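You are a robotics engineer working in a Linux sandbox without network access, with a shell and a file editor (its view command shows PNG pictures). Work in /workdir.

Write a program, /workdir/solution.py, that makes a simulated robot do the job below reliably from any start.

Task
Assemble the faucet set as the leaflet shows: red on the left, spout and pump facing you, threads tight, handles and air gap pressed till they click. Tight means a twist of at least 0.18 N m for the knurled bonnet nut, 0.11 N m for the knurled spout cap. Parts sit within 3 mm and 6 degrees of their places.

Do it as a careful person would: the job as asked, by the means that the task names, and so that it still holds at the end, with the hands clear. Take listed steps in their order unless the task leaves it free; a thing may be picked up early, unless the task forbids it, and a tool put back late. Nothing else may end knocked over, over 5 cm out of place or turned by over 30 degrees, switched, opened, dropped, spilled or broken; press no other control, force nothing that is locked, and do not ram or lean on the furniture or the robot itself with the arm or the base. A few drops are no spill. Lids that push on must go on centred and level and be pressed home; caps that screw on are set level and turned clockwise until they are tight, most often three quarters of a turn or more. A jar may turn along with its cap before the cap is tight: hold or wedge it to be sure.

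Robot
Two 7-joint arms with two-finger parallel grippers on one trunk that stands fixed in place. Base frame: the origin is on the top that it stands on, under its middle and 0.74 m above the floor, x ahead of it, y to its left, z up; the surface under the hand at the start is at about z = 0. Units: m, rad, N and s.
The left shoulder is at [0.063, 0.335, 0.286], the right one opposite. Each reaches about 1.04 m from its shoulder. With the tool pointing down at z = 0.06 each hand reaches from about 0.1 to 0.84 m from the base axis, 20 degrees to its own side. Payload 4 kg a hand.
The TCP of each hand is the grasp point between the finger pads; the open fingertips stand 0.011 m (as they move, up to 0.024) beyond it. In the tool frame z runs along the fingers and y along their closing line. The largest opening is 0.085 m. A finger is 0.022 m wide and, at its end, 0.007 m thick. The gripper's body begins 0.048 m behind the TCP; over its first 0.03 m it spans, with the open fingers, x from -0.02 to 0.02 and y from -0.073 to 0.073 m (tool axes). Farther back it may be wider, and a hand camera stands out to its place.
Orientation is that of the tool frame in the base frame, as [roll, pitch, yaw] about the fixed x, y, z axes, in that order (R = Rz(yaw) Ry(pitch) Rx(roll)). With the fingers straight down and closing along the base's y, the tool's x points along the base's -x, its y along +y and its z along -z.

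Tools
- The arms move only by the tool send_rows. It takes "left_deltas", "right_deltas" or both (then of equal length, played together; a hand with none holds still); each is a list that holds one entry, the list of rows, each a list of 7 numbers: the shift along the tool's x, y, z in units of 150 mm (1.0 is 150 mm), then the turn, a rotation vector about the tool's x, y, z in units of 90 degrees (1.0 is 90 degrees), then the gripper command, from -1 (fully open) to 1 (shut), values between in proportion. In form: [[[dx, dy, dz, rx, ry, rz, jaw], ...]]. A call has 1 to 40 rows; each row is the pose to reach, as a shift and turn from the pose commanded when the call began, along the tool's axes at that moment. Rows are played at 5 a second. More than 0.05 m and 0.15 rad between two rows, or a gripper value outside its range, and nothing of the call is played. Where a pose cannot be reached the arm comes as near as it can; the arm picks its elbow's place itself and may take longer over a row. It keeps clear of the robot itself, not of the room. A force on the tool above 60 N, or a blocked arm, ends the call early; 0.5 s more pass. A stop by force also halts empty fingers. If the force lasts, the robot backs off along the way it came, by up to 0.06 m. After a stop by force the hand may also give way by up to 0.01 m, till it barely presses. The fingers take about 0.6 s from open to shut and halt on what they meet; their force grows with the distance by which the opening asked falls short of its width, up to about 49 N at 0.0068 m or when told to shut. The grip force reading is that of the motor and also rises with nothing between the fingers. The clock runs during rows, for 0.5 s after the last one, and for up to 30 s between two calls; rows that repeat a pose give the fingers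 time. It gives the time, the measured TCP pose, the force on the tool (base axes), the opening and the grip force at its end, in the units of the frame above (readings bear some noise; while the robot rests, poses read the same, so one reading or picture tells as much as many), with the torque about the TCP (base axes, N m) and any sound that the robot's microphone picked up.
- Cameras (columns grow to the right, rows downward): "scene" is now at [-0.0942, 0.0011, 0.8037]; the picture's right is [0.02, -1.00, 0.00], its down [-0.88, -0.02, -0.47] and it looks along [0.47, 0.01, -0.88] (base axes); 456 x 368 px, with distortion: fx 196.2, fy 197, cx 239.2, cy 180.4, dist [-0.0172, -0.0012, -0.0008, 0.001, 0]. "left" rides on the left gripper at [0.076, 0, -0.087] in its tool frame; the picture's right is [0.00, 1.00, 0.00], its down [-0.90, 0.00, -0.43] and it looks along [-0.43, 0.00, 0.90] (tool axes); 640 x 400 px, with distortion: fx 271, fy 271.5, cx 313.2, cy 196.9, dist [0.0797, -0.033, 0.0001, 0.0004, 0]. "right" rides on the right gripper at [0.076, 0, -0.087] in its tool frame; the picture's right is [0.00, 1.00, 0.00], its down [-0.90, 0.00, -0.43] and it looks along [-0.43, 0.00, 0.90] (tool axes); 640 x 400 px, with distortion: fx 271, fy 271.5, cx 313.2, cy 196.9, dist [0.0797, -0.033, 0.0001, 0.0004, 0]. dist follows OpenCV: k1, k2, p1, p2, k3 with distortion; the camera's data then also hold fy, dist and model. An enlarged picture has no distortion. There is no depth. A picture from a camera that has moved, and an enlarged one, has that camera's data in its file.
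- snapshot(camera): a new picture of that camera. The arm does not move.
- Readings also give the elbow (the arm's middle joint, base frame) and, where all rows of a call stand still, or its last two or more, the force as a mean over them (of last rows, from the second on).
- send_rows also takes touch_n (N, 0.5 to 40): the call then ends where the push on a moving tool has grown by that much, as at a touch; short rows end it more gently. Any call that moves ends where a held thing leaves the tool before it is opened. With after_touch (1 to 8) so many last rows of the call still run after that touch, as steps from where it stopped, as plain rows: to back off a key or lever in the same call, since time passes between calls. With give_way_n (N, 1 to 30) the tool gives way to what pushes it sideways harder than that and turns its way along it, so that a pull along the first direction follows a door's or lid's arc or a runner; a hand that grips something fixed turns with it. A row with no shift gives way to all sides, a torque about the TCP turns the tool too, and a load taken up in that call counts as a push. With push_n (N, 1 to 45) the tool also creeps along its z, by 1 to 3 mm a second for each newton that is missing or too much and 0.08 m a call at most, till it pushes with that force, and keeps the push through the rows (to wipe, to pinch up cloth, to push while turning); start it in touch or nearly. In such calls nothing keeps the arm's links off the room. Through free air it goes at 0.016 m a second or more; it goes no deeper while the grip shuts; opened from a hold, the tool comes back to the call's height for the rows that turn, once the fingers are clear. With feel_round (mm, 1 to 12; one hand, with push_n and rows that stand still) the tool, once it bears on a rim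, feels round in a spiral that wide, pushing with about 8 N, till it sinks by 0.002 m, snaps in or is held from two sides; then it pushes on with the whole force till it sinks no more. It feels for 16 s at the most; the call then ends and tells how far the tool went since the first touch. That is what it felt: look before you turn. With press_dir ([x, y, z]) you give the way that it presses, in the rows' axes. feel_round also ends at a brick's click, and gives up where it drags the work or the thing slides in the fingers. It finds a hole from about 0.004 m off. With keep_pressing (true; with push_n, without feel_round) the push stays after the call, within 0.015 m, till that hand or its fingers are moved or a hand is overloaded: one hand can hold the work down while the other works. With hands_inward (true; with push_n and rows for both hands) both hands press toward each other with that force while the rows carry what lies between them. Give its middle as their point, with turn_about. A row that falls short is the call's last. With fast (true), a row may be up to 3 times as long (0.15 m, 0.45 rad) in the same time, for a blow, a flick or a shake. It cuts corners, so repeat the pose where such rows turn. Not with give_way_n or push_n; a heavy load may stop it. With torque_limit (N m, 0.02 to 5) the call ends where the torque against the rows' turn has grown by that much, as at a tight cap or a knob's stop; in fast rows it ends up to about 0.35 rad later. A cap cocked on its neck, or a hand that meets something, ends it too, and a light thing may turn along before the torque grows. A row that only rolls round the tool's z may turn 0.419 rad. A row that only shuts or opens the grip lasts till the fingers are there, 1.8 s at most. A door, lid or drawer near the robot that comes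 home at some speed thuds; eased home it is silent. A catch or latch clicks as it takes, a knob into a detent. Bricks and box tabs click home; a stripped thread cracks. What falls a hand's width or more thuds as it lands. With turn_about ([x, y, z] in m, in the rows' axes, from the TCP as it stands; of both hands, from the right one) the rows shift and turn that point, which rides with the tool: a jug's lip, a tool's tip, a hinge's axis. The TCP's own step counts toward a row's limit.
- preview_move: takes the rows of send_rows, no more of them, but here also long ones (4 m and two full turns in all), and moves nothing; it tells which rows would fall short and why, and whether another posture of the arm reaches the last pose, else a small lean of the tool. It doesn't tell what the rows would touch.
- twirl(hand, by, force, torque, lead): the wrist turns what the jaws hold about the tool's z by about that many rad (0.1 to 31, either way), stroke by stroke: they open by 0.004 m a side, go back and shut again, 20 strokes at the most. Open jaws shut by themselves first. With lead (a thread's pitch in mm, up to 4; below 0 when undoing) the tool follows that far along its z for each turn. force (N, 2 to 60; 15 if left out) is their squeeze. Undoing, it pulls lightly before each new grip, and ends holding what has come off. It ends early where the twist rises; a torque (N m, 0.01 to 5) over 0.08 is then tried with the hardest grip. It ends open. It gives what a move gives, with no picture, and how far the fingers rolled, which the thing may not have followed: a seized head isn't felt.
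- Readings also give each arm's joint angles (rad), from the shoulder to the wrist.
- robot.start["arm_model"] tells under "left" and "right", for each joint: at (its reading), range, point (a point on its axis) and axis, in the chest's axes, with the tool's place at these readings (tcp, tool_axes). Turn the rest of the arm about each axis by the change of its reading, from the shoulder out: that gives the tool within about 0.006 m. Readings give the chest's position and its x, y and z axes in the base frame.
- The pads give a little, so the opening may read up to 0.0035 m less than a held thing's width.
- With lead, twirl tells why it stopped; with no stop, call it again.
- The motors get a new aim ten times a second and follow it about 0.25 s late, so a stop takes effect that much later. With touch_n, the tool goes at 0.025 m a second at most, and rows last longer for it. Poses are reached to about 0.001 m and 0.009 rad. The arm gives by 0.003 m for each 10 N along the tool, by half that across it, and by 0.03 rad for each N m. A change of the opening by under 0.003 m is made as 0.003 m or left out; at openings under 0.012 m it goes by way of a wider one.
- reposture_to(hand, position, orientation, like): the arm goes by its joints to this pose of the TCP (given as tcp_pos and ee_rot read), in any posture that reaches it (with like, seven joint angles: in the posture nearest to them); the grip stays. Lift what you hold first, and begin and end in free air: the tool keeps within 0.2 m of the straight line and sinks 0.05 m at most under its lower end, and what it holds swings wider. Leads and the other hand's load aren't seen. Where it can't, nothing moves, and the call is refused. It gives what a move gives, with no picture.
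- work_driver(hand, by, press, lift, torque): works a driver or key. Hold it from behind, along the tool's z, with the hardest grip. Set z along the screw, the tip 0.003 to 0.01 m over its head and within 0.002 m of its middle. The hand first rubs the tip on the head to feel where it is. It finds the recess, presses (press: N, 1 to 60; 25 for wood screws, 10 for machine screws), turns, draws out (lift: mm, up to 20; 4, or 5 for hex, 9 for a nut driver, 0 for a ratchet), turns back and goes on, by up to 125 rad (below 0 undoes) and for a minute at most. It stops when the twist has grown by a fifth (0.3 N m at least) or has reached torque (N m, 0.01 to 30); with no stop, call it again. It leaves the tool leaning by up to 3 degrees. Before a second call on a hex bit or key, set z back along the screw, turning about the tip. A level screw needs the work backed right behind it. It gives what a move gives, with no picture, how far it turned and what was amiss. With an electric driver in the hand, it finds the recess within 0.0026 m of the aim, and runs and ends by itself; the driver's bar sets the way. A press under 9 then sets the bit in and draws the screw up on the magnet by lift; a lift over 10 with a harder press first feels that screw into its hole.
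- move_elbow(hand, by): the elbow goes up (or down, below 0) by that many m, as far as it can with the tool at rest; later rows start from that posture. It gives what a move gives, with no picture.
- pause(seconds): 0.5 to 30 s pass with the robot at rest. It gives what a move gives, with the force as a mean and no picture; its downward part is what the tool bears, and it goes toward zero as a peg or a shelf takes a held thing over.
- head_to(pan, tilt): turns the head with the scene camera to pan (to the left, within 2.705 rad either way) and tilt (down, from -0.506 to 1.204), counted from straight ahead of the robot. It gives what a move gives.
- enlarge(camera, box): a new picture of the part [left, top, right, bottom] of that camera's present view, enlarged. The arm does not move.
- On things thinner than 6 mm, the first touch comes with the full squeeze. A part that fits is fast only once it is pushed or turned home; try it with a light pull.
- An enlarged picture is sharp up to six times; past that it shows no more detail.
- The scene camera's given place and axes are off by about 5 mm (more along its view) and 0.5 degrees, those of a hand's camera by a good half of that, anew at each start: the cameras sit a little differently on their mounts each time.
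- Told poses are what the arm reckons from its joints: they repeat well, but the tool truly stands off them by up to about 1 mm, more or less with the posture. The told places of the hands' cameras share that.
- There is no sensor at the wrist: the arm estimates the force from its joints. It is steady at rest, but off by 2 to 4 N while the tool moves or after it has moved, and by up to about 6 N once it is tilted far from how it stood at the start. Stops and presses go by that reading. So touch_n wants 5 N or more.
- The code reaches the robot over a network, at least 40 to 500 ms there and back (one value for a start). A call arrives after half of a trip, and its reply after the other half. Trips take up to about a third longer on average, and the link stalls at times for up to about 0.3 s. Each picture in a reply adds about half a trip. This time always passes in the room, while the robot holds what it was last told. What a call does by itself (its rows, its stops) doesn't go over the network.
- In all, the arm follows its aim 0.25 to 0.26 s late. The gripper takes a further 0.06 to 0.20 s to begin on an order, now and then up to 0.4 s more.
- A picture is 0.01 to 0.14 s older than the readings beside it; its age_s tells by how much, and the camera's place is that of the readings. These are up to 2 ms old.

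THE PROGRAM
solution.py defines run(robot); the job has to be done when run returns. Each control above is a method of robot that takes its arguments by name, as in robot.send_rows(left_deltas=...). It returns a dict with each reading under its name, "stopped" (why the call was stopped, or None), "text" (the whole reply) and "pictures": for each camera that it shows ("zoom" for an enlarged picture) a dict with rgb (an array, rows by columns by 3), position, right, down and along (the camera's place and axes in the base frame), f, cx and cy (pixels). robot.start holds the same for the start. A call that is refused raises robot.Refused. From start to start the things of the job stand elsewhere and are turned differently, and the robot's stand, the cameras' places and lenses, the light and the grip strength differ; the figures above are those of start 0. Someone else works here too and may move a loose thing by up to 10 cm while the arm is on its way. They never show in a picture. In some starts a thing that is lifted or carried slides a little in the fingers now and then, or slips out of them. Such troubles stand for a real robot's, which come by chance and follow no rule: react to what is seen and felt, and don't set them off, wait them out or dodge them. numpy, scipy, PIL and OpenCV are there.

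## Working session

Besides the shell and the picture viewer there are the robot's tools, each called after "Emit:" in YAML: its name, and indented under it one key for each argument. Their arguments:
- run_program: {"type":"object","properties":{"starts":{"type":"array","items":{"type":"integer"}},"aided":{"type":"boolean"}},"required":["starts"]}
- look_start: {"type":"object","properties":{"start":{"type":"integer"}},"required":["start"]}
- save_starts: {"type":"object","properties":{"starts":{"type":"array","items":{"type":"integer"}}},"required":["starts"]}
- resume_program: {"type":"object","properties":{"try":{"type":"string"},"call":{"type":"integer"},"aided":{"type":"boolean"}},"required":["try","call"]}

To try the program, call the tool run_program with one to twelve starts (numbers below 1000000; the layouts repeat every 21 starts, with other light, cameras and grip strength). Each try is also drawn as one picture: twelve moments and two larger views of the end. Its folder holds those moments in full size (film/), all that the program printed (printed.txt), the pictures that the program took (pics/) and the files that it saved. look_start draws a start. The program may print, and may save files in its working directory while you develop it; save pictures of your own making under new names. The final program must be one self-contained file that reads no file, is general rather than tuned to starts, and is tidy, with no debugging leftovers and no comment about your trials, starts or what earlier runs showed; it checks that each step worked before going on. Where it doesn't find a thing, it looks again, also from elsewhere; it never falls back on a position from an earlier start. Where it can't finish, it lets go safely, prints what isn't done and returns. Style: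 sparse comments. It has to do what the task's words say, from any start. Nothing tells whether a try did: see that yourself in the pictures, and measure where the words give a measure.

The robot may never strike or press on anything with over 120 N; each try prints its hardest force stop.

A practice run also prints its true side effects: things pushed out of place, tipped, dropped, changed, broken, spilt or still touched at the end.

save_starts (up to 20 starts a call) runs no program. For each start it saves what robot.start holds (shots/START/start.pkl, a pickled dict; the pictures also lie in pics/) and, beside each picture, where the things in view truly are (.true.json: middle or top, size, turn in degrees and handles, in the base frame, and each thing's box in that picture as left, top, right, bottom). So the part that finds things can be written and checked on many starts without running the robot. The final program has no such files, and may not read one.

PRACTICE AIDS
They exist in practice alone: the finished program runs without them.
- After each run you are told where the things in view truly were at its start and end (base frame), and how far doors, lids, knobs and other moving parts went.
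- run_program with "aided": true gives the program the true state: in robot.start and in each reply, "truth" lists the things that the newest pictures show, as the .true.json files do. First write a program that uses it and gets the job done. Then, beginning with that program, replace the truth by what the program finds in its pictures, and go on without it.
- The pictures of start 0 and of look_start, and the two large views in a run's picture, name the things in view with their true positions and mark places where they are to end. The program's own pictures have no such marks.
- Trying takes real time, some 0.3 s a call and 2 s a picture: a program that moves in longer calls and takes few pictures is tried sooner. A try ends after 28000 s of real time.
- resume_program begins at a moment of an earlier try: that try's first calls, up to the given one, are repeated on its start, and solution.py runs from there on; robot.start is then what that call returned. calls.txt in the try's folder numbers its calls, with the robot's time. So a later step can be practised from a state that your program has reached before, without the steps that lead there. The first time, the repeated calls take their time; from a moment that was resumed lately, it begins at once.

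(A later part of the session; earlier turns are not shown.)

```bash
cd /workdir && cat src/50_bench*
```

```text
# ---------------------------------------------------------------- the bench and plans on it

CELL, CORNER, CELLS = 0.002, np.array([-0.2, -1.0]), (600, 1000)
BACK = shift(z=-0.035)      # the last of the way to a part runs along the fingers
TAKE_RISE, PUT_RISE = 0.14, 0.06
TAKE_GAPS = (0.007, 0.0035)


def cells(points):
    at = np.clip(((points[..., :2] - CORNER) / CELL).astype(int), 0, np.array(CELLS) - 1)
    return at[..., 0], at[..., 1]


def disc(radius):
    return cv2.getStructuringElement(cv2.MORPH_ELLIPSE, (2 * round(radius / CELL) + 1,) * 2)


class Relief:
    """The height of everything on the bench, also widened by several margins."""
    MARGINS = (0.002, 0.004, 0.008, 0.014, 0.024)
    PRICES = (np.inf, 6, 2.5, 0.8, 0.25, 0)

    def __init__(self, top, points):
        self.top = top.copy()
        np.maximum.at(self.top, cells(points), points[:, 2].astype(np.float32))
        self.layers = [cv2.dilate(self.top, disc(margin)) for margin in self.MARGINS]

    def sunk(self, points, level):
        return (self.layers[level][cells(points)] - points[..., 2]).max(initial=-1)

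    def touching(self, points):
        return (self.layers[0][cells(points)] > points[..., 2]).sum()

    def price(self, points):
        at = cells(points)
        return self.PRICES[sum((layer[at] + 0.001 < points[..., 2]).all() for layer in self.layers)]


@dataclasses.dataclass
class Stance:
    """A tool pose to work at, with the pose and posture to come from."""
    cost: float = np.inf
    tool: np.ndarray = None
    hover: np.ndarray = None
    posture: np.ndarray = None
    opening: float = OPEN


@dataclasses.dataclass
class Move:
    """A way to take a part and slide it free; with a width of 0, to push it with shut fingers."""
    cost: float = np.inf
    arm: Arm = None
    width: float = 0.0
    take: Stance = None
    slide: np.ndarray = None
    seats: bool = False


def cheapest(options):
    return min(options, key=lambda option: option.cost, default=Stance())


class Bench:
    def __init__(self, arms):
        self.arms, self.parts, self.pose = arms, catalogue(), None
        self.valve, self.deck, self.jig = valve_shape(), deck_shape(), jig_shape()
        self.misses = []    # arms with tool poses at which something went wrong
        axes = [c + CELL * (np.arange(n) + 0.5) for c, n in zip(CORNER, CELLS)]
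        self.grid = np.stack(np.meshgrid(*axes, 0, indexing='ij'), -1)[:, :, 0].astype(np.float32)
        self.bare, self.cluttered = np.zeros((2, *CELLS), bool)
        self.columns = np.zeros(CELLS, np.float32)
        for foot in [np.zeros(3)] + [arm.links.shoulder for arm in arms]:
            self.columns[np.linalg.norm(self.grid[..., :2] - foot[:2], axis=2) < 0.055] = 0.36

    def place(self, part):
        return self.pose @ shift(0, *np.array(part.place) * MM) @ turn(EZ, part.facing)

    def seated(self, part, rise=0.0):
        """The part's pose, put straight over its place but turned as it is."""
        return pose(self.place(part)[:3, 3] + EZ * rise) @ turn(EZ, yaw_of(part.pose))

    def things(self, *without):
        fixed = [(shape, self.pose) for shape in (self.valve, self.deck, self.jig) if self.pose is not None]
        return fixed + [(p.shape, p.pose) for p in self.parts if p not in without and p.pose is not None]

    def covers(self, points, margin=0.0):
        """Whether the points are over the bench."""
        return (np.abs(apply(inv(self.pose), points)[..., :2]) < np.array([0.44, 0.64]) - margin).all(-1)

    def locate(self, part, T):
        part.pose, footprint = T, np.zeros(CELLS, np.uint8)
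        footprint[cells(part.points())] = 1
        self.cluttered &= cv2.dilate(footprint, disc(0.012)) == 0

    def note(self, view):
        """Marks where the view shows bare bench, and where something that is no known thing."""
        at, _, inside = view.pixels(self.grid)
        known = np.minimum(view.robot, view.depths(self.things()))
        k = 2 * int(0.004 * view.f / view.eye[2, 3]) + 1
        inside &= (cv2.erode(known, np.ones((k, k), np.uint8))[at] > 8) & self.covers(self.grid)
        wood = view.colours[WOOD][at] > 0.4
        steep = np.linalg.norm(self.grid[..., :2] - view.eye[:2, 3], axis=2) < 0.5 * view.eye[2, 3]
        self.cluttered[inside] = (~wood & (steep | ~self.bare))[inside]
        self.bare[inside] = ~self.cluttered[inside]

    def clutter(self):
        """Heights for unknown things: those that hide the far edge are tall, and a wide one is the leaning leaflet."""
        if self.pose is None:
            return np.zeros(CELLS, np.float32)
        mask = cv2.morphologyEx(self.cluttered.astype(np.uint8), cv2.MORPH_OPEN, disc(0.006))
        mask = ndimage.binary_fill_holes(mask).astype(np.uint8)
        _, labels, stats, _ = cv2.connectedComponentsWithStats(mask)
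        wide = (stats[labels, cv2.CC_STAT_WIDTH] * CELL > 0.25) & (mask > 0)
        run = np.zeros(CELLS, np.float32)
        for i in np.flatnonzero(wide.any(1)):
            run[i] = wide[i] * (CELL + ndimage.maximum_filter1d(run[i - 1], 2 * (i % 2) + 1))
        tall = np.isin(labels, labels[(mask > 0) & ~self.covers(self.grid + EX * 0.02)])
        return np.select([wide, tall], [np.minimum(0.02 + 2.3 * run, 0.29), 0.29], mask * 0.08).astype(np.float32)

    def relief(self, without=None):
        points = [apply(T, shape.skin[:, :3]) for shape, T in self.things(without)]
        return Relief(np.maximum(self.columns, self.clutter()), np.vstack(points + [-EZ]))

    def room(self, relief, height):
        """How good each cell is to work at: far from all that is higher than height, and in easy reach."""
        taken = (relief.top > height) | ~self.covers(self.grid, 0.03)
        room = np.minimum(cv2.distanceTransform((~taken).astype(np.uint8), cv2.DIST_L2, 5) * CELL, 0.13)
        reach = np.array([np.linalg.norm(self.grid[..., :2] - arm.links.shoulder[:2], axis=2) for arm in self.arms])
        return room - 0.3 * np.maximum(np.abs(reach - 0.47) - 0.14, 0).min(0) - 0.02 * reach.max(0)

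    def stance(self, arm, relief, T, width, rise, gaps=(0.0035,)):
        """What it costs the arm to come down from rise above T and work there."""
        if T[2, 2] > 0.05:
            return Stance()
        options = []
        for room in gaps:
            hand = hand_points(opening := min(width + 2 * room, OPEN) if width else 0)
            price = relief.price(np.vstack([apply(T, hand), apply(T @ BACK, hand)]))
            options.append((price + 300 * (gaps[0] - room), opening))
        price, opening = min(options)
        q, strain = arm.links.inverse(T) if price < np.inf else (None, 0)
        if q is None:
            return Stance()
        forearm = np.linspace(*arm.links.forward(q)[1][1:], 8)[:, None] + circle(1, 1) * 0.035 - EZ * 0.05
        if relief.sunk(forearm, -1) > 0:
            return Stance()
        price += 0.6 * (np.pi - lean_of(T)) ** 2 + 20 * max(np.linalg.norm(T[:3, 3] - arm.links.shoulder) - 0.68, 0)
        price += 4 * sum(other is arm and near(T, miss, 0.03, 0.45) for other, miss in self.misses)
        inward = unit((arm.links.shoulder - T[:3, 3]) * [1, 1, 0])
        for nearer in (0, 0.04):
            hover = pose(inward * nearer + EZ * (rise - 0.035 * abs(T[2, 2]))) @ T @ BACK
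            above, more = arm.links.inverse(hover, q, 1.0)
            if above is not None and np.abs(above - q).max() < 1.0:
                return Stance(price + (strain + more) / 2 + 50 * nearer, T, hover, above, opening)
        return Stance()

    def slides(self, part, relief):
        """The shifts, shortest first, after which the part can be lifted clear of the deck."""
        points = part.points(0.005)

        def under(points):
            p = np.abs(apply(inv(self.pose), points))
            return (p[..., 0] < 0.066) & (p[..., 1] < 0.226) & (p[..., 2] < 0.064)

        if not under(points).any() or points[:, 2].min() > 0.015:
            return [np.zeros(3)]
        found = []
        for way in circle(1, 0.39):
            steps = np.outer(np.arange(0.01, 0.16, 0.005), way)
            paths = points + steps[:, None] + EZ * 0.004
            blocked = under(paths).any(1)
            if not blocked[-1]:
                count = np.argmin(blocked) + 2
                path = paths[:count][~under(paths[:count])]
                inward = np.diff(under(paths[:count]).sum(1)).max(initial=0) > 3
                if not inward and relief.sunk(path, 0) < 0:
                    found.append(steps[:count][-1])
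        return sorted(found, key=np.linalg.norm)

    def take(self, arm, relief, part, T, grip, slides=(np.zeros(3),)):
        best = cheapest(self.stance(arm, relief, T @ S @ grip.tool, grip.width, TAKE_RISE, TAKE_GAPS) for S in part.twins)
        for slide in slides if best.cost < np.inf else ():
            if relief.price(apply(pose(slide) @ best.tool, hand_points(grip.width))) < np.inf:
                return Move(grip.cost + best.cost, arm, grip.width, best, slide)
        return Move()

    def seatings(self, part, relief):
        """The poses in which the part may go on, each with the price of turning it afterwards."""
        place = self.place(part)
        found = [(0, place @ S) for S in part.twins]
        jutting = part.shape.hull()[np.linalg.norm(part.shape.hull()[:, :2], axis=1) > 0.03]
        for way in (1, -1) if part.order == 1 else ():
            yaws = itertools.takewhile(lambda yaw: relief.sunk(apply(place @ turn(EZ, yaw), jutting), 2) < 0,
                                       way * np.arange(15, 166, 15) * DEG)
            found += [(2 + abs(yaw), place @ turn(EZ, yaw)) for yaw in list(yaws)[1::2]]
        return found + [(price + 1, shift(z=part.sinks * MM) @ T) for price, T in found if part.sinks]

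    def layings(self, part, relief, held=None):
        """Poses in which the part may be let go on the bench, each with the price of going on from it."""
        found, merit = [], self.room(relief, 0)
        seaters = self.puts(part, relief, [grip for grip in part.grips if grip.seats], self.seatings(part, relief),
                            part.entry * MM + PUT_RISE)
        ways = [part.resting(rest) for rest in part.rests] + ([] if held is None else [downward() @ held])
        for _ in range(4):
            spot = self.grid[np.unravel_index(merit.argmax(), CELLS)].astype(float)
            merit[np.linalg.norm(self.grid - spot, axis=2) < 0.15] = -1
            for (i, T), yaw in itertools.product(enumerate(ways), np.arange(0, 2 * np.pi, np.pi / 4)):
                goal = part.shape.standing(pose(spot) @ turn(EZ, yaw) @ T)
                price = relief.price(apply(goal, part.shape.hull(0.008)) + EZ * 0.003)
                if price < 1:
                    onward = self.best_move(part, goal, relief, seaters).cost if i < len(part.rests) else np.inf
                    price += min(onward, 20 + 3 * lean_of(T) + 10 * (i == len(part.rests)))
                    twins = part.twins[::1 if part.order else 2] if 0.3 < lean_of(T) < 2.8 else [pose()]
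                    found += [(price + 800 * rise, shift(z=rise) @ goal @ S) for S in twins
                              for rise in ([0] if held is None else [0, 0.004, 0.012, 0.03])]
        return found

    def put(self, arm, relief, tool, width, goals, rise):
        best = Stance()
        for price, goal in sorted(goals, key=lambda option: option[0]):
            if price < best.cost:
                stance = self.stance(arm, relief, goal @ tool, width, rise)
                best = cheapest([best, dataclasses.replace(stance, cost=stance.cost + price)])
        return best

    def puts(self, part, relief, grips, goals, rise):
        """The arms and grips that get the part to one of the goals, the cheapest first."""
        found = [(self.put(arm, relief, grip.tool, grip.width, goals, rise).cost, arm, grip)
                 for arm, grip in itertools.product(self.arms, grips)]
        return sorted((option for option in found if option[0] < np.inf), key=lambda option: option[0] + option[2].cost)

    def best_move(self, part, T, relief, puts, slides=(np.zeros(3),)):
        best = Move()
        for price, arm, grip in puts:
            if price + grip.cost < best.cost:
                move = self.take(arm, relief, part, T, grip, slides)
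                best = cheapest([best, dataclasses.replace(move, cost=move.cost + price)])
        return best

    def pushers(self, part, way, aside):
        """Poses of the shut hand behind the part, or in one of its holes, for a push that way."""
        points, middle = part.points(0.004), part.middle * [1, 1, 0] + aside * np.cross(EZ, way)
        ahead = ((points - middle) @ way)[np.abs((points - middle) @ np.cross(EZ, way)) < (0.008 if aside else 0.014)]
        if not len(ahead):
            return
        behind = ahead.min()
        leans = [pose()] + [turn(axis, lean * DEG) for axis in circle(1, 1) for lean in (15, 30, 45)]
        for side, lean in itertools.product(range(4), leans):
            T = lean @ downward(np.arctan2(way[1], way[0]) + side * np.pi / 2) @ shift(z=-tip_reach(0))
            T = shift(z=-apply(T, hand_points(0))[:, 2].min()) @ T
            for back, up in itertools.product((0.017, 0.026), (0.003, 0.007)):
                yield pose(middle + way * (behind - back) + EZ * up) @ T, back - 0.011
            for hook in part.hooks if lean_of(lean) == 0 and lean_of(part.pose) < 0.1 else ():
                yield pose(apply(part.pose, hook) * [1, 1, 0] + EZ * 0.014) @ T, 0

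    def nudges(self, part, relief, aside):
        """Pushes with shut fingers, so far aside of its middle, priced by the room that they leave the part."""
        everything, room, points = self.relief(), self.room(relief, 0.03), part.points(0.004) + EZ * 0.002
        for way in circle(1, 0.39):
            steps = itertools.takewhile(lambda step: relief.touching(points + step) <= relief.touching(points),
                                        np.outer(np.arange(0.015, 0.08, 0.01), way))
            slide = max(steps, key=lambda step: room[cells(points + step)].mean(), default=np.zeros(3))
            gain = room[cells(points + slide)].mean() - room[cells(points)].mean()
            for (T, run_up), arm in itertools.product(self.pushers(part, way, aside) if gain > 0.004 else (), self.arms):
                take = self.stance(arm, everything if run_up else relief, T, 0, TAKE_RISE)
                if take.cost < np.inf:
                    for stroke in (slide + way * run_up, slide / 2 + way * run_up):
                        price = relief.price(apply(T, hand_points(0)) + np.linspace(0 * way, stroke, 6)[:, None])
                        if price < np.inf and arm.links.inverse(pose(stroke) @ T)[0] is not None:
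                            share = (stroke @ way - run_up) / (slide @ way)
                            yield Move(take.cost + price - 150 * gain * share, arm, 0, take, stroke)

    def plan(self, part):
        """The best way to take the part to its place or, failing that, to a better one on the bench."""
        relief = self.relief(part)
        slides = self.slides(part, relief)
        grips = [grip for grip in part.grips
                 if any(self.take(arm, relief, part, part.pose, grip, slides).cost < np.inf for arm in self.arms)]
        puts = self.puts(part, relief, [grip for grip in grips if grip.seats], self.seatings(part, relief),
                         part.entry * MM + PUT_RISE)
        best = dataclasses.replace(self.best_move(part, part.pose, relief, puts, slides), seats=True)
        if grips and best.cost > 12:
            puts = self.puts(part, relief, grips, self.layings(part, relief), PUT_RISE)
            move = self.best_move(part, part.pose, relief, puts, slides)
            best = move if move.cost + 6 < best.cost else best
        if best.cost < np.inf:
            return best
        pushes = (cheapest(self.nudges(part, relief, aside * MM)) for aside in (0, 12, -12, 24, -24))
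        return next((move for move in pushes if move.cost < np.inf), Move())

    def follow(self, move, part, before):
        """The move, adapted to where the part is now seen; None if it no longer suits."""
        T = part.pose @ inv(before) @ move.take.tool
        take = self.stance(move.arm, self.relief(part), T, move.width, TAKE_RISE, TAKE_GAPS)
        if near(T, move.take.tool, 0.02, 0.3) and take.cost < move.take.cost + 4:
            return dataclasses.replace(move, take=take)
        return None
```

```bash
cd /workdir && cat src/60_worker*
```

```text
# ---------------------------------------------------------------- moving and looking

class Worker:
    """Moves the hands over the bench and keeps its picture of the bench up to date."""

    def __init__(self, robot):
        self.cell = Cell(robot)
        self.arms = self.cell.arms
        self.bench = Bench(self.arms)
        self.active = None

    def route(self, arm, T, q):
        """Poses along the arc of the joints to T, lifted over whatever stands in the way."""
        relief, points = self.bench.relief(arm.load), np.vstack([hand_points(arm.width), hand_points(arm.opening)])
        if arm.load:
            points = np.vstack([points, apply(arm.held, arm.load.shape.hull())])
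        middle = arm.links.forward((arm.joints + q) / 2)[0]
        middle[:3, 3] = 0.42, 0.5 * middle[1, 3], 0.33
        via, options = arm.links.inverse(middle, (arm.joints + q) / 2, 1.0)[0], []
        for postures in [(arm.joints, q)] + [(arm.joints, via, q)] * (via is not None):
            arc = [arm.links.forward(a + (b - a) * t)[0] for a, b in zip(postures, postures[1:])
                   for t in np.linspace(0, 1, int(np.abs(b - a).max() / 0.08) + 2)]
            arc = [arm.aim] + arc[1:-1] + [T]
            lifts = ndimage.maximum_filter1d([max(relief.sunk(apply(P, points), -1) + 0.02, 0) for P in arc], 3)
            options.append((max(*lifts, 0.15), [shift(z=lift) @ P for lift, P in zip(lifts, arc)] + [T]))
        return min(options, key=lambda option: option[0])[1]

    def travel(self, arm, T, q, opening=OPEN):
        if self.active not in (None, arm):
            self.park(self.active)
        self.active = arm
        arm.go(self.route(arm, T, q)[0], step=0.03)
        if not arm.load:
            arm.opening = opening
        for _ in range(2):
            if arrived := arm.line(*self.route(arm, T, q), step=0.045) or self.cell.reading['stopped']:
                break
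        if not arrived:
            arm.line(at_height(arm.aim, max(arm.aim[2, 3], 0.38)))
            arrived = arm.jump(at_height(T, max(T[2, 3], 0.38)), q) and arm.line(T)
        if not arrived or self.cell.reading['stopped']:
            raise Trouble('the arm did not get there')
        if np.abs(arm.joints - q).max() > 0.8:
            arm.jump(T, q)

    def park(self, arm):
        T = shift(0.2, 0.62 * arm.side, 0.42) @ downward(0.6 * arm.side)
        self.active = arm
        self.travel(arm, T, arm.links.inverse(T, arm.joints)[0])
        self.active = None

    def look(self, arm, points, *ignored):
        """A view of the points, knowing what hides them: the robot, its load and other things."""
        view = self.cell.photograph(arm.name, arm.pose @ arm.camera, points)
        if arm.load:
            arm.load.pose = arm.pose @ arm.held
        view.robot = view.depths([(finger_shape(arm.width), arm.pose), (limb_shape(600), pose()),
                                  *self.arms[0].limbs, *self.arms[1].limbs])
        things, k = view.depths(self.bench.things(*ignored)), 2 * int(0.003 * view.f / view.project(points)[1].mean()) + 1
        view.front = np.min([view.robot, things, cv2.erode(things, np.ones((k, k), np.uint8)) + 0.01], axis=0)
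        return view

    def overlook(self, point, height, arms=None, yaws=range(-180, 180, 30)):
        """Brings a camera to a new place over the point, looking down past the fingers; gives its arm."""
        relief, options = self.bench.relief(), []
        for arm, yaw, lean in itertools.product(arms or self.arms, yaws, (0, 10, 20)):
            inward = unit((arm.links.shoulder - point) * [1, 1, 0])
            T = (pose(point) @ turn(np.cross(EZ, inward), lean * DEG) @ shift(z=height)
                 @ downward(yaw * DEG, -13 * DEG) @ pose(-arm.camera[:3, 3]))
            q, strain = arm.links.inverse(T, arm.joints)
            if q is not None and relief.sunk(apply(T, hand_points(OPEN)), -1) < -0.02:
                cost = strain + lean / 10 + 0.1 * np.abs(q - arm.joints).sum() + (arm is not self.active)
                options.append((cost + 9 * near(T, arm.pose, 0.06, 1.0), arm, T, q))
        if not options:
            raise Trouble('no camera gets there')
        _, arm, T, q = min(options, key=lambda option: option[0])
        self.travel(arm, T, q)
        return arm

    def find_deck(self):
        """Finds the deck roughly, with the head's camera."""
        bench, whole = self.bench, Shape(2)
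        whole.skin = np.vstack([bench.deck.skin, bench.valve.skin[::4]])
        for pan in (0.0, 0.45, -0.45):
            self.cell.call('head_to', pan=pan, tilt=1.05)
            eye = eye_of(self.cell.call('snapshot', camera='scene')['pictures']['scene'])
            middle = eye[:3, 3] - eye[:3, 2] * eye[2, 3] / eye[2, 2]
            view = self.cell.photograph('scene', eye, box_around(middle, (0.21, 0.42, 0)))
            for _, T in Plan(view, middle, (0.25, 0.4)).search(whole, pose(), np.arange(-45, 46, 3) * DEG, 2):
                T = fit(view, [(bench.valve, T), (bench.deck, T)], spreads(6, 6, 2, 0.1, 0.1, 2), T) @ T
                colour, share = colouring(view, bench.valve, T)
                if agreement(view, [(bench.valve, T)]) * colour > 0.3 and share > 0.9:
                    bench.pose = shift(*T[:2, 3]) @ turn(EZ, yaw_of(T))
                    return
        raise Trouble('the deck is not to be seen')

    def find_mount(self, arm):
        """Finds how the camera sits on the hand, from the edges of the open pads."""
        for x in (-0.15, -0.12, 0.1):
            self.overlook(apply(self.bench.pose, (x, 0.3 * arm.side, 0)), 0.42, [arm])
            tool, pads = arm.pose, pad_shape(arm.width)
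            view = self.look(arm, apply(tool, box_around((0, 0, 0), (0.012, OPEN / 2 + 0.015, 0.02))))
            view.front = view.depths([])
            frame, spread = pose(tool[:3, 3], view.eye[:3, :3]), spreads(2, 2, 3, 0.25, 0.25, 0.25)
            starts = [pose(depth * MM * view.eye[:3, 2]) @ tool for depth in (0, -4, 4)]
            seen = [fit(view, [(pads, T)], spread, frame, rounds=(1, 0.4, 0.15, 0, 0)) @ T for T in starts]
            scores = [agreement(view, [(pads, T)], 0) for T in seen]
            if max(scores) > 0.6:
                self.cell.mounts[arm.name] = (self.cell.mounts[arm.name] @ inv(view.eye) @ tool
                                              @ inv(seen[np.argmax(scores)]) @ view.eye)
                return
        raise Trouble('the hand camera does not show its fingers')

    def sight_deck(self, arm):
        """The deck's x, y and yaw, as the arm's camera sees them from opposite sides."""
        bench = self.bench
        for yaw in (0, 180):
            self.overlook(apply(bench.pose, (0, 0, 0.1)), 0.3, [arm], range(yaw - 45, yaw + 46, 15))
            view = self.look(arm, apply(bench.pose, box_around((0, 0, 0.11), (0.05, 0.21, 0.03))))
            view.front = view.robot
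            T = bench.pose
            for far, angle in ((5, 2.5), (2, 1), (0.7, 0.3)):
                T = fit(view, [(bench.valve, T), (bench.deck, T)], spreads(far, far, 0.3, 0.05, 0.05, angle), T) @ T
            if agreement(view, [(bench.valve, T), (bench.deck, T)]) > 0.5:
                yield *T[:2, 3], yaw_of(T)

    def guesses(self, plan, part, fallen):
        """Poses of the part in the plan's view, each with its merit."""
        for T in [part.resting(rest) for rest in part.rests[:None if fallen else part.usual]] + part.stands:
            for score, guess in plan.search(part.shape, T, part.yaws(T), 3):
                seen = match(plan.view, part.shape, [(guess, spreads(3, 3, 0.5, 0.3, 0.3, 4))], rounds=(1, 0))
                doubted = any(np.linalg.norm(seen.pose[:3, 3] - place) < 0.02 for place in part.refuted)
                if seen.plausible(0.42):
                    yield seen.edge * (score * seen.colour * seen.share) ** 0.3 - 0.2 * doubted, part, seen.pose, plan.view

    def identify(self, views, parts, fallen=False):
        """Gives each of the parts the best pose that no other explains better."""
        found = []
        for view in views:
            plan = Plan(view, *view.footprint())
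            found += [guess for part in parts for guess in self.guesses(plan, part, fallen)]
        for merit, part, T, view in sorted(found, key=lambda guess: -guess[0]):
            if part.pose is None and merit > 0.36:
                points, others = apply(T, part.shape.hull(0.006)), [p for p in self.bench.parts if p.pose is not None]
                covered = view.depths([(p.shape, p.pose) for p in others if not p.fitted])[view.pixels(points)[0]] < 8
                if covered.mean() < 0.6 and all((cKDTree(p.points(0.006)).query(points)[0] < 0.008).mean() < 0.25
                                                for p in others):
                    self.bench.locate(part, T)

    def survey(self):
        bench, decks, views = self.bench, [], []
        self.find_deck()
        for arm in self.arms:
            self.find_mount(arm)
            decks += self.sight_deck(arm)
            if decks:
                x, y, yaw = np.mean(decks, axis=0)
                bench.pose = shift(x, y) @ turn(EZ, yaw)
            for y in (0.15 * arm.side, 0.43 * arm.side):
                self.overlook(apply(bench.pose, (0.02, y, 0)), 0.47, [arm], [90 * arm.side + d for d in (0, -10, 10)])
                views += [self.look(arm, apply(bench.pose, box_around((x, y, 0), (0.25, 0.17, 0)))) for x in (-0.1, 0.16)]
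        if not decks:
            raise Trouble('the valve body is not where it seemed to be')
        self.identify(views, bench.parts)
        for view in views:
            bench.note(view)

    def seek(self, part, around=None):
        """Looks for the part, however it lies: first around a point, then all over the bench."""
        bench = self.bench
        part.pose = None
        points = [apply(bench.pose, (x, y, 0)) for x in (-0.22, 0.04, 0.28) for y in (-0.45, -0.15, 0.15, 0.45)]
        points.sort(key=lambda p: bench.bare[cells(box_around(p, (0.08, 0.1, 0)))].mean() if around is None
                    else np.linalg.norm(p - around))
        for point in ([] if around is None else [around * [1, 1, 0]]) + points:
            try:
                arm = self.overlook(point, 0.44)
            except Trouble:
                continue
            view = self.look(arm, box_around(point, (0.18, 0.18, 0)))
            self.identify([view], [p for p in bench.parts if p.pose is None], fallen=True)
            bench.note(view)
            if part.pose is not None:
                return
        raise Trouble(f'the {part.name} is nowhere to be seen')

    def confirm(self, arm, part):
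        """Looks closely at the part where it was last seen; tells whether it is there."""
        view = self.look(arm, box_around(part.points(0.01), 0.008), part)
        flat = part.settled(part.pose)
        trials = [(flat, spreads(3, 3, 0.3, 0.3, 0.3, 3))] * int(near(flat, part.pose, 0.008, 10 * DEG))
        seen = match(view, part.shape, trials + [(part.pose, spreads(3, 3, 0.3, 0.3, 0.3, 3)),
                                                 (part.pose, spreads(4, 4, 2, 5, 5, 5))])
        for twin in [p for p in self.bench.parts if p.plain and part.plain and p is not part and not p.fitted]:
            other = match(view, twin.shape, [(at_height(seen.pose, 0), spreads(5, 5, 0.5, 0.3, 0.3, 3))])
            if other.plausible(max(seen.edge + 0.1, 0.6)):
                self.bench.locate(twin, other.pose)
                return False
        if seen.plausible(0.55):
            self.bench.locate(part, seen.pose)
        return seen.plausible(0.55)

    def spot(self, arm, part):
        """Looks at the part and its surroundings, and for it if it has gone; tells whether it is in view."""
        middle, there = part.middle, self.confirm(arm, part)
        view = self.look(arm, box_around(part.points(0.02), (0.11, 0.11, 0)), part)
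        if not there:
            part.refute()
            self.identify([view], [part], fallen=True)
        self.bench.note(view)
        if part.pose is None:
            self.seek(part, middle)
            return False
        return True

    def sight_load(self, arm):
        """Measures how the part sits in the fingers."""
        part, tool = arm.load, arm.pose
        points = apply(arm.held, part.shape.hull(0.008))
        view = self.look(arm, apply(tool, box_around(points[np.abs(points[:, 0]) < 0.08], 0.008)), part)
        frame, spread = tool @ shift(z=0.008), spreads(1.5, 0.3, 2, 0.5, 3, 0.5)
        fresh = arm.shown is None
        before = arm.held if fresh else arm.shown
        trials = [(tool @ before, spreads(1.5, 0.5, 1.5, 0.4, 1, 0.7) if fresh else spread / 30), (tool @ before, spread)]
        trials += [(frame @ turn(EY, tilt * DEG) @ inv(frame) @ tool @ before, 2.5 * spread) for tilt in (0, 15, -15, 35, -35)]
        seen = match(view, part.shape, trials, frame, 0.08)
        changed = fresh or seen.trial > 0
        if seen.trial > 1:
            seen = match(view, part.shape, [(seen.pose, spread)], frame)
        if seen.edge < 0.4 or seen.colour < 0.1:
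            raise Trouble('it cannot be made out in the fingers')
        if changed:
            # The camera judges distance poorly, so a change along its line of sight counts for less.
            arm.shown, grasp = inv(tool) @ seen.pose, EZ * 0.008
            ray, moved = unit(grasp - arm.camera[:3, 3]), (apply(arm.shown @ inv(before), grasp) - grasp) / MM
            doubt = np.diag([1.5, 0.3, 0.5] if fresh else [2, 1, 2]) + np.outer(*[np.cross(ray, np.cross(moved, ray))] * 2)
            noise = 0.04 * np.eye(3) + (3 if fresh else 1) * np.outer(ray, ray)
            unheeded = noise @ np.linalg.solve(doubt + noise, moved) * MM
            arm.held = pose((arm.held - before)[:3, 3] - unheeded) @ arm.shown
        part.pose = tool @ arm.held

    def sight_place(self, arm, part, error=pose(), doubt=1.5):
        """By how much the part's place, as the camera sees it from here, is off its reckoned pose."""
        bench = self.bench
        centre = bench.place(part)[:3, 3] + EZ * part.entry * MM / 2
        view = self.look(arm, box_around(centre, (0.035, 0.035, 0.015 + part.entry * MM / 2)))
        firm = [p for p in bench.parts if p.fitted and p is not part and p.order not in (1, 2)]
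        view.front = np.minimum(view.robot, view.depths([(p.shape, p.pose) for p in bench.parts
                                                         if p not in firm and p.pose is not None]))
        things = [(bench.valve, bench.pose), (bench.deck, bench.pose)] + [(p.shape, p.pose) for p in firm]
        found = fit(view, [(shape, error @ T) for shape, T in things],
                    spreads(doubt, doubt, 0.2, 0.02, 0.02, 0.1), pose(centre)) @ error
        return found if agreement(view, [(shape, found @ T) for shape, T in things]) > 0.4 else error
```

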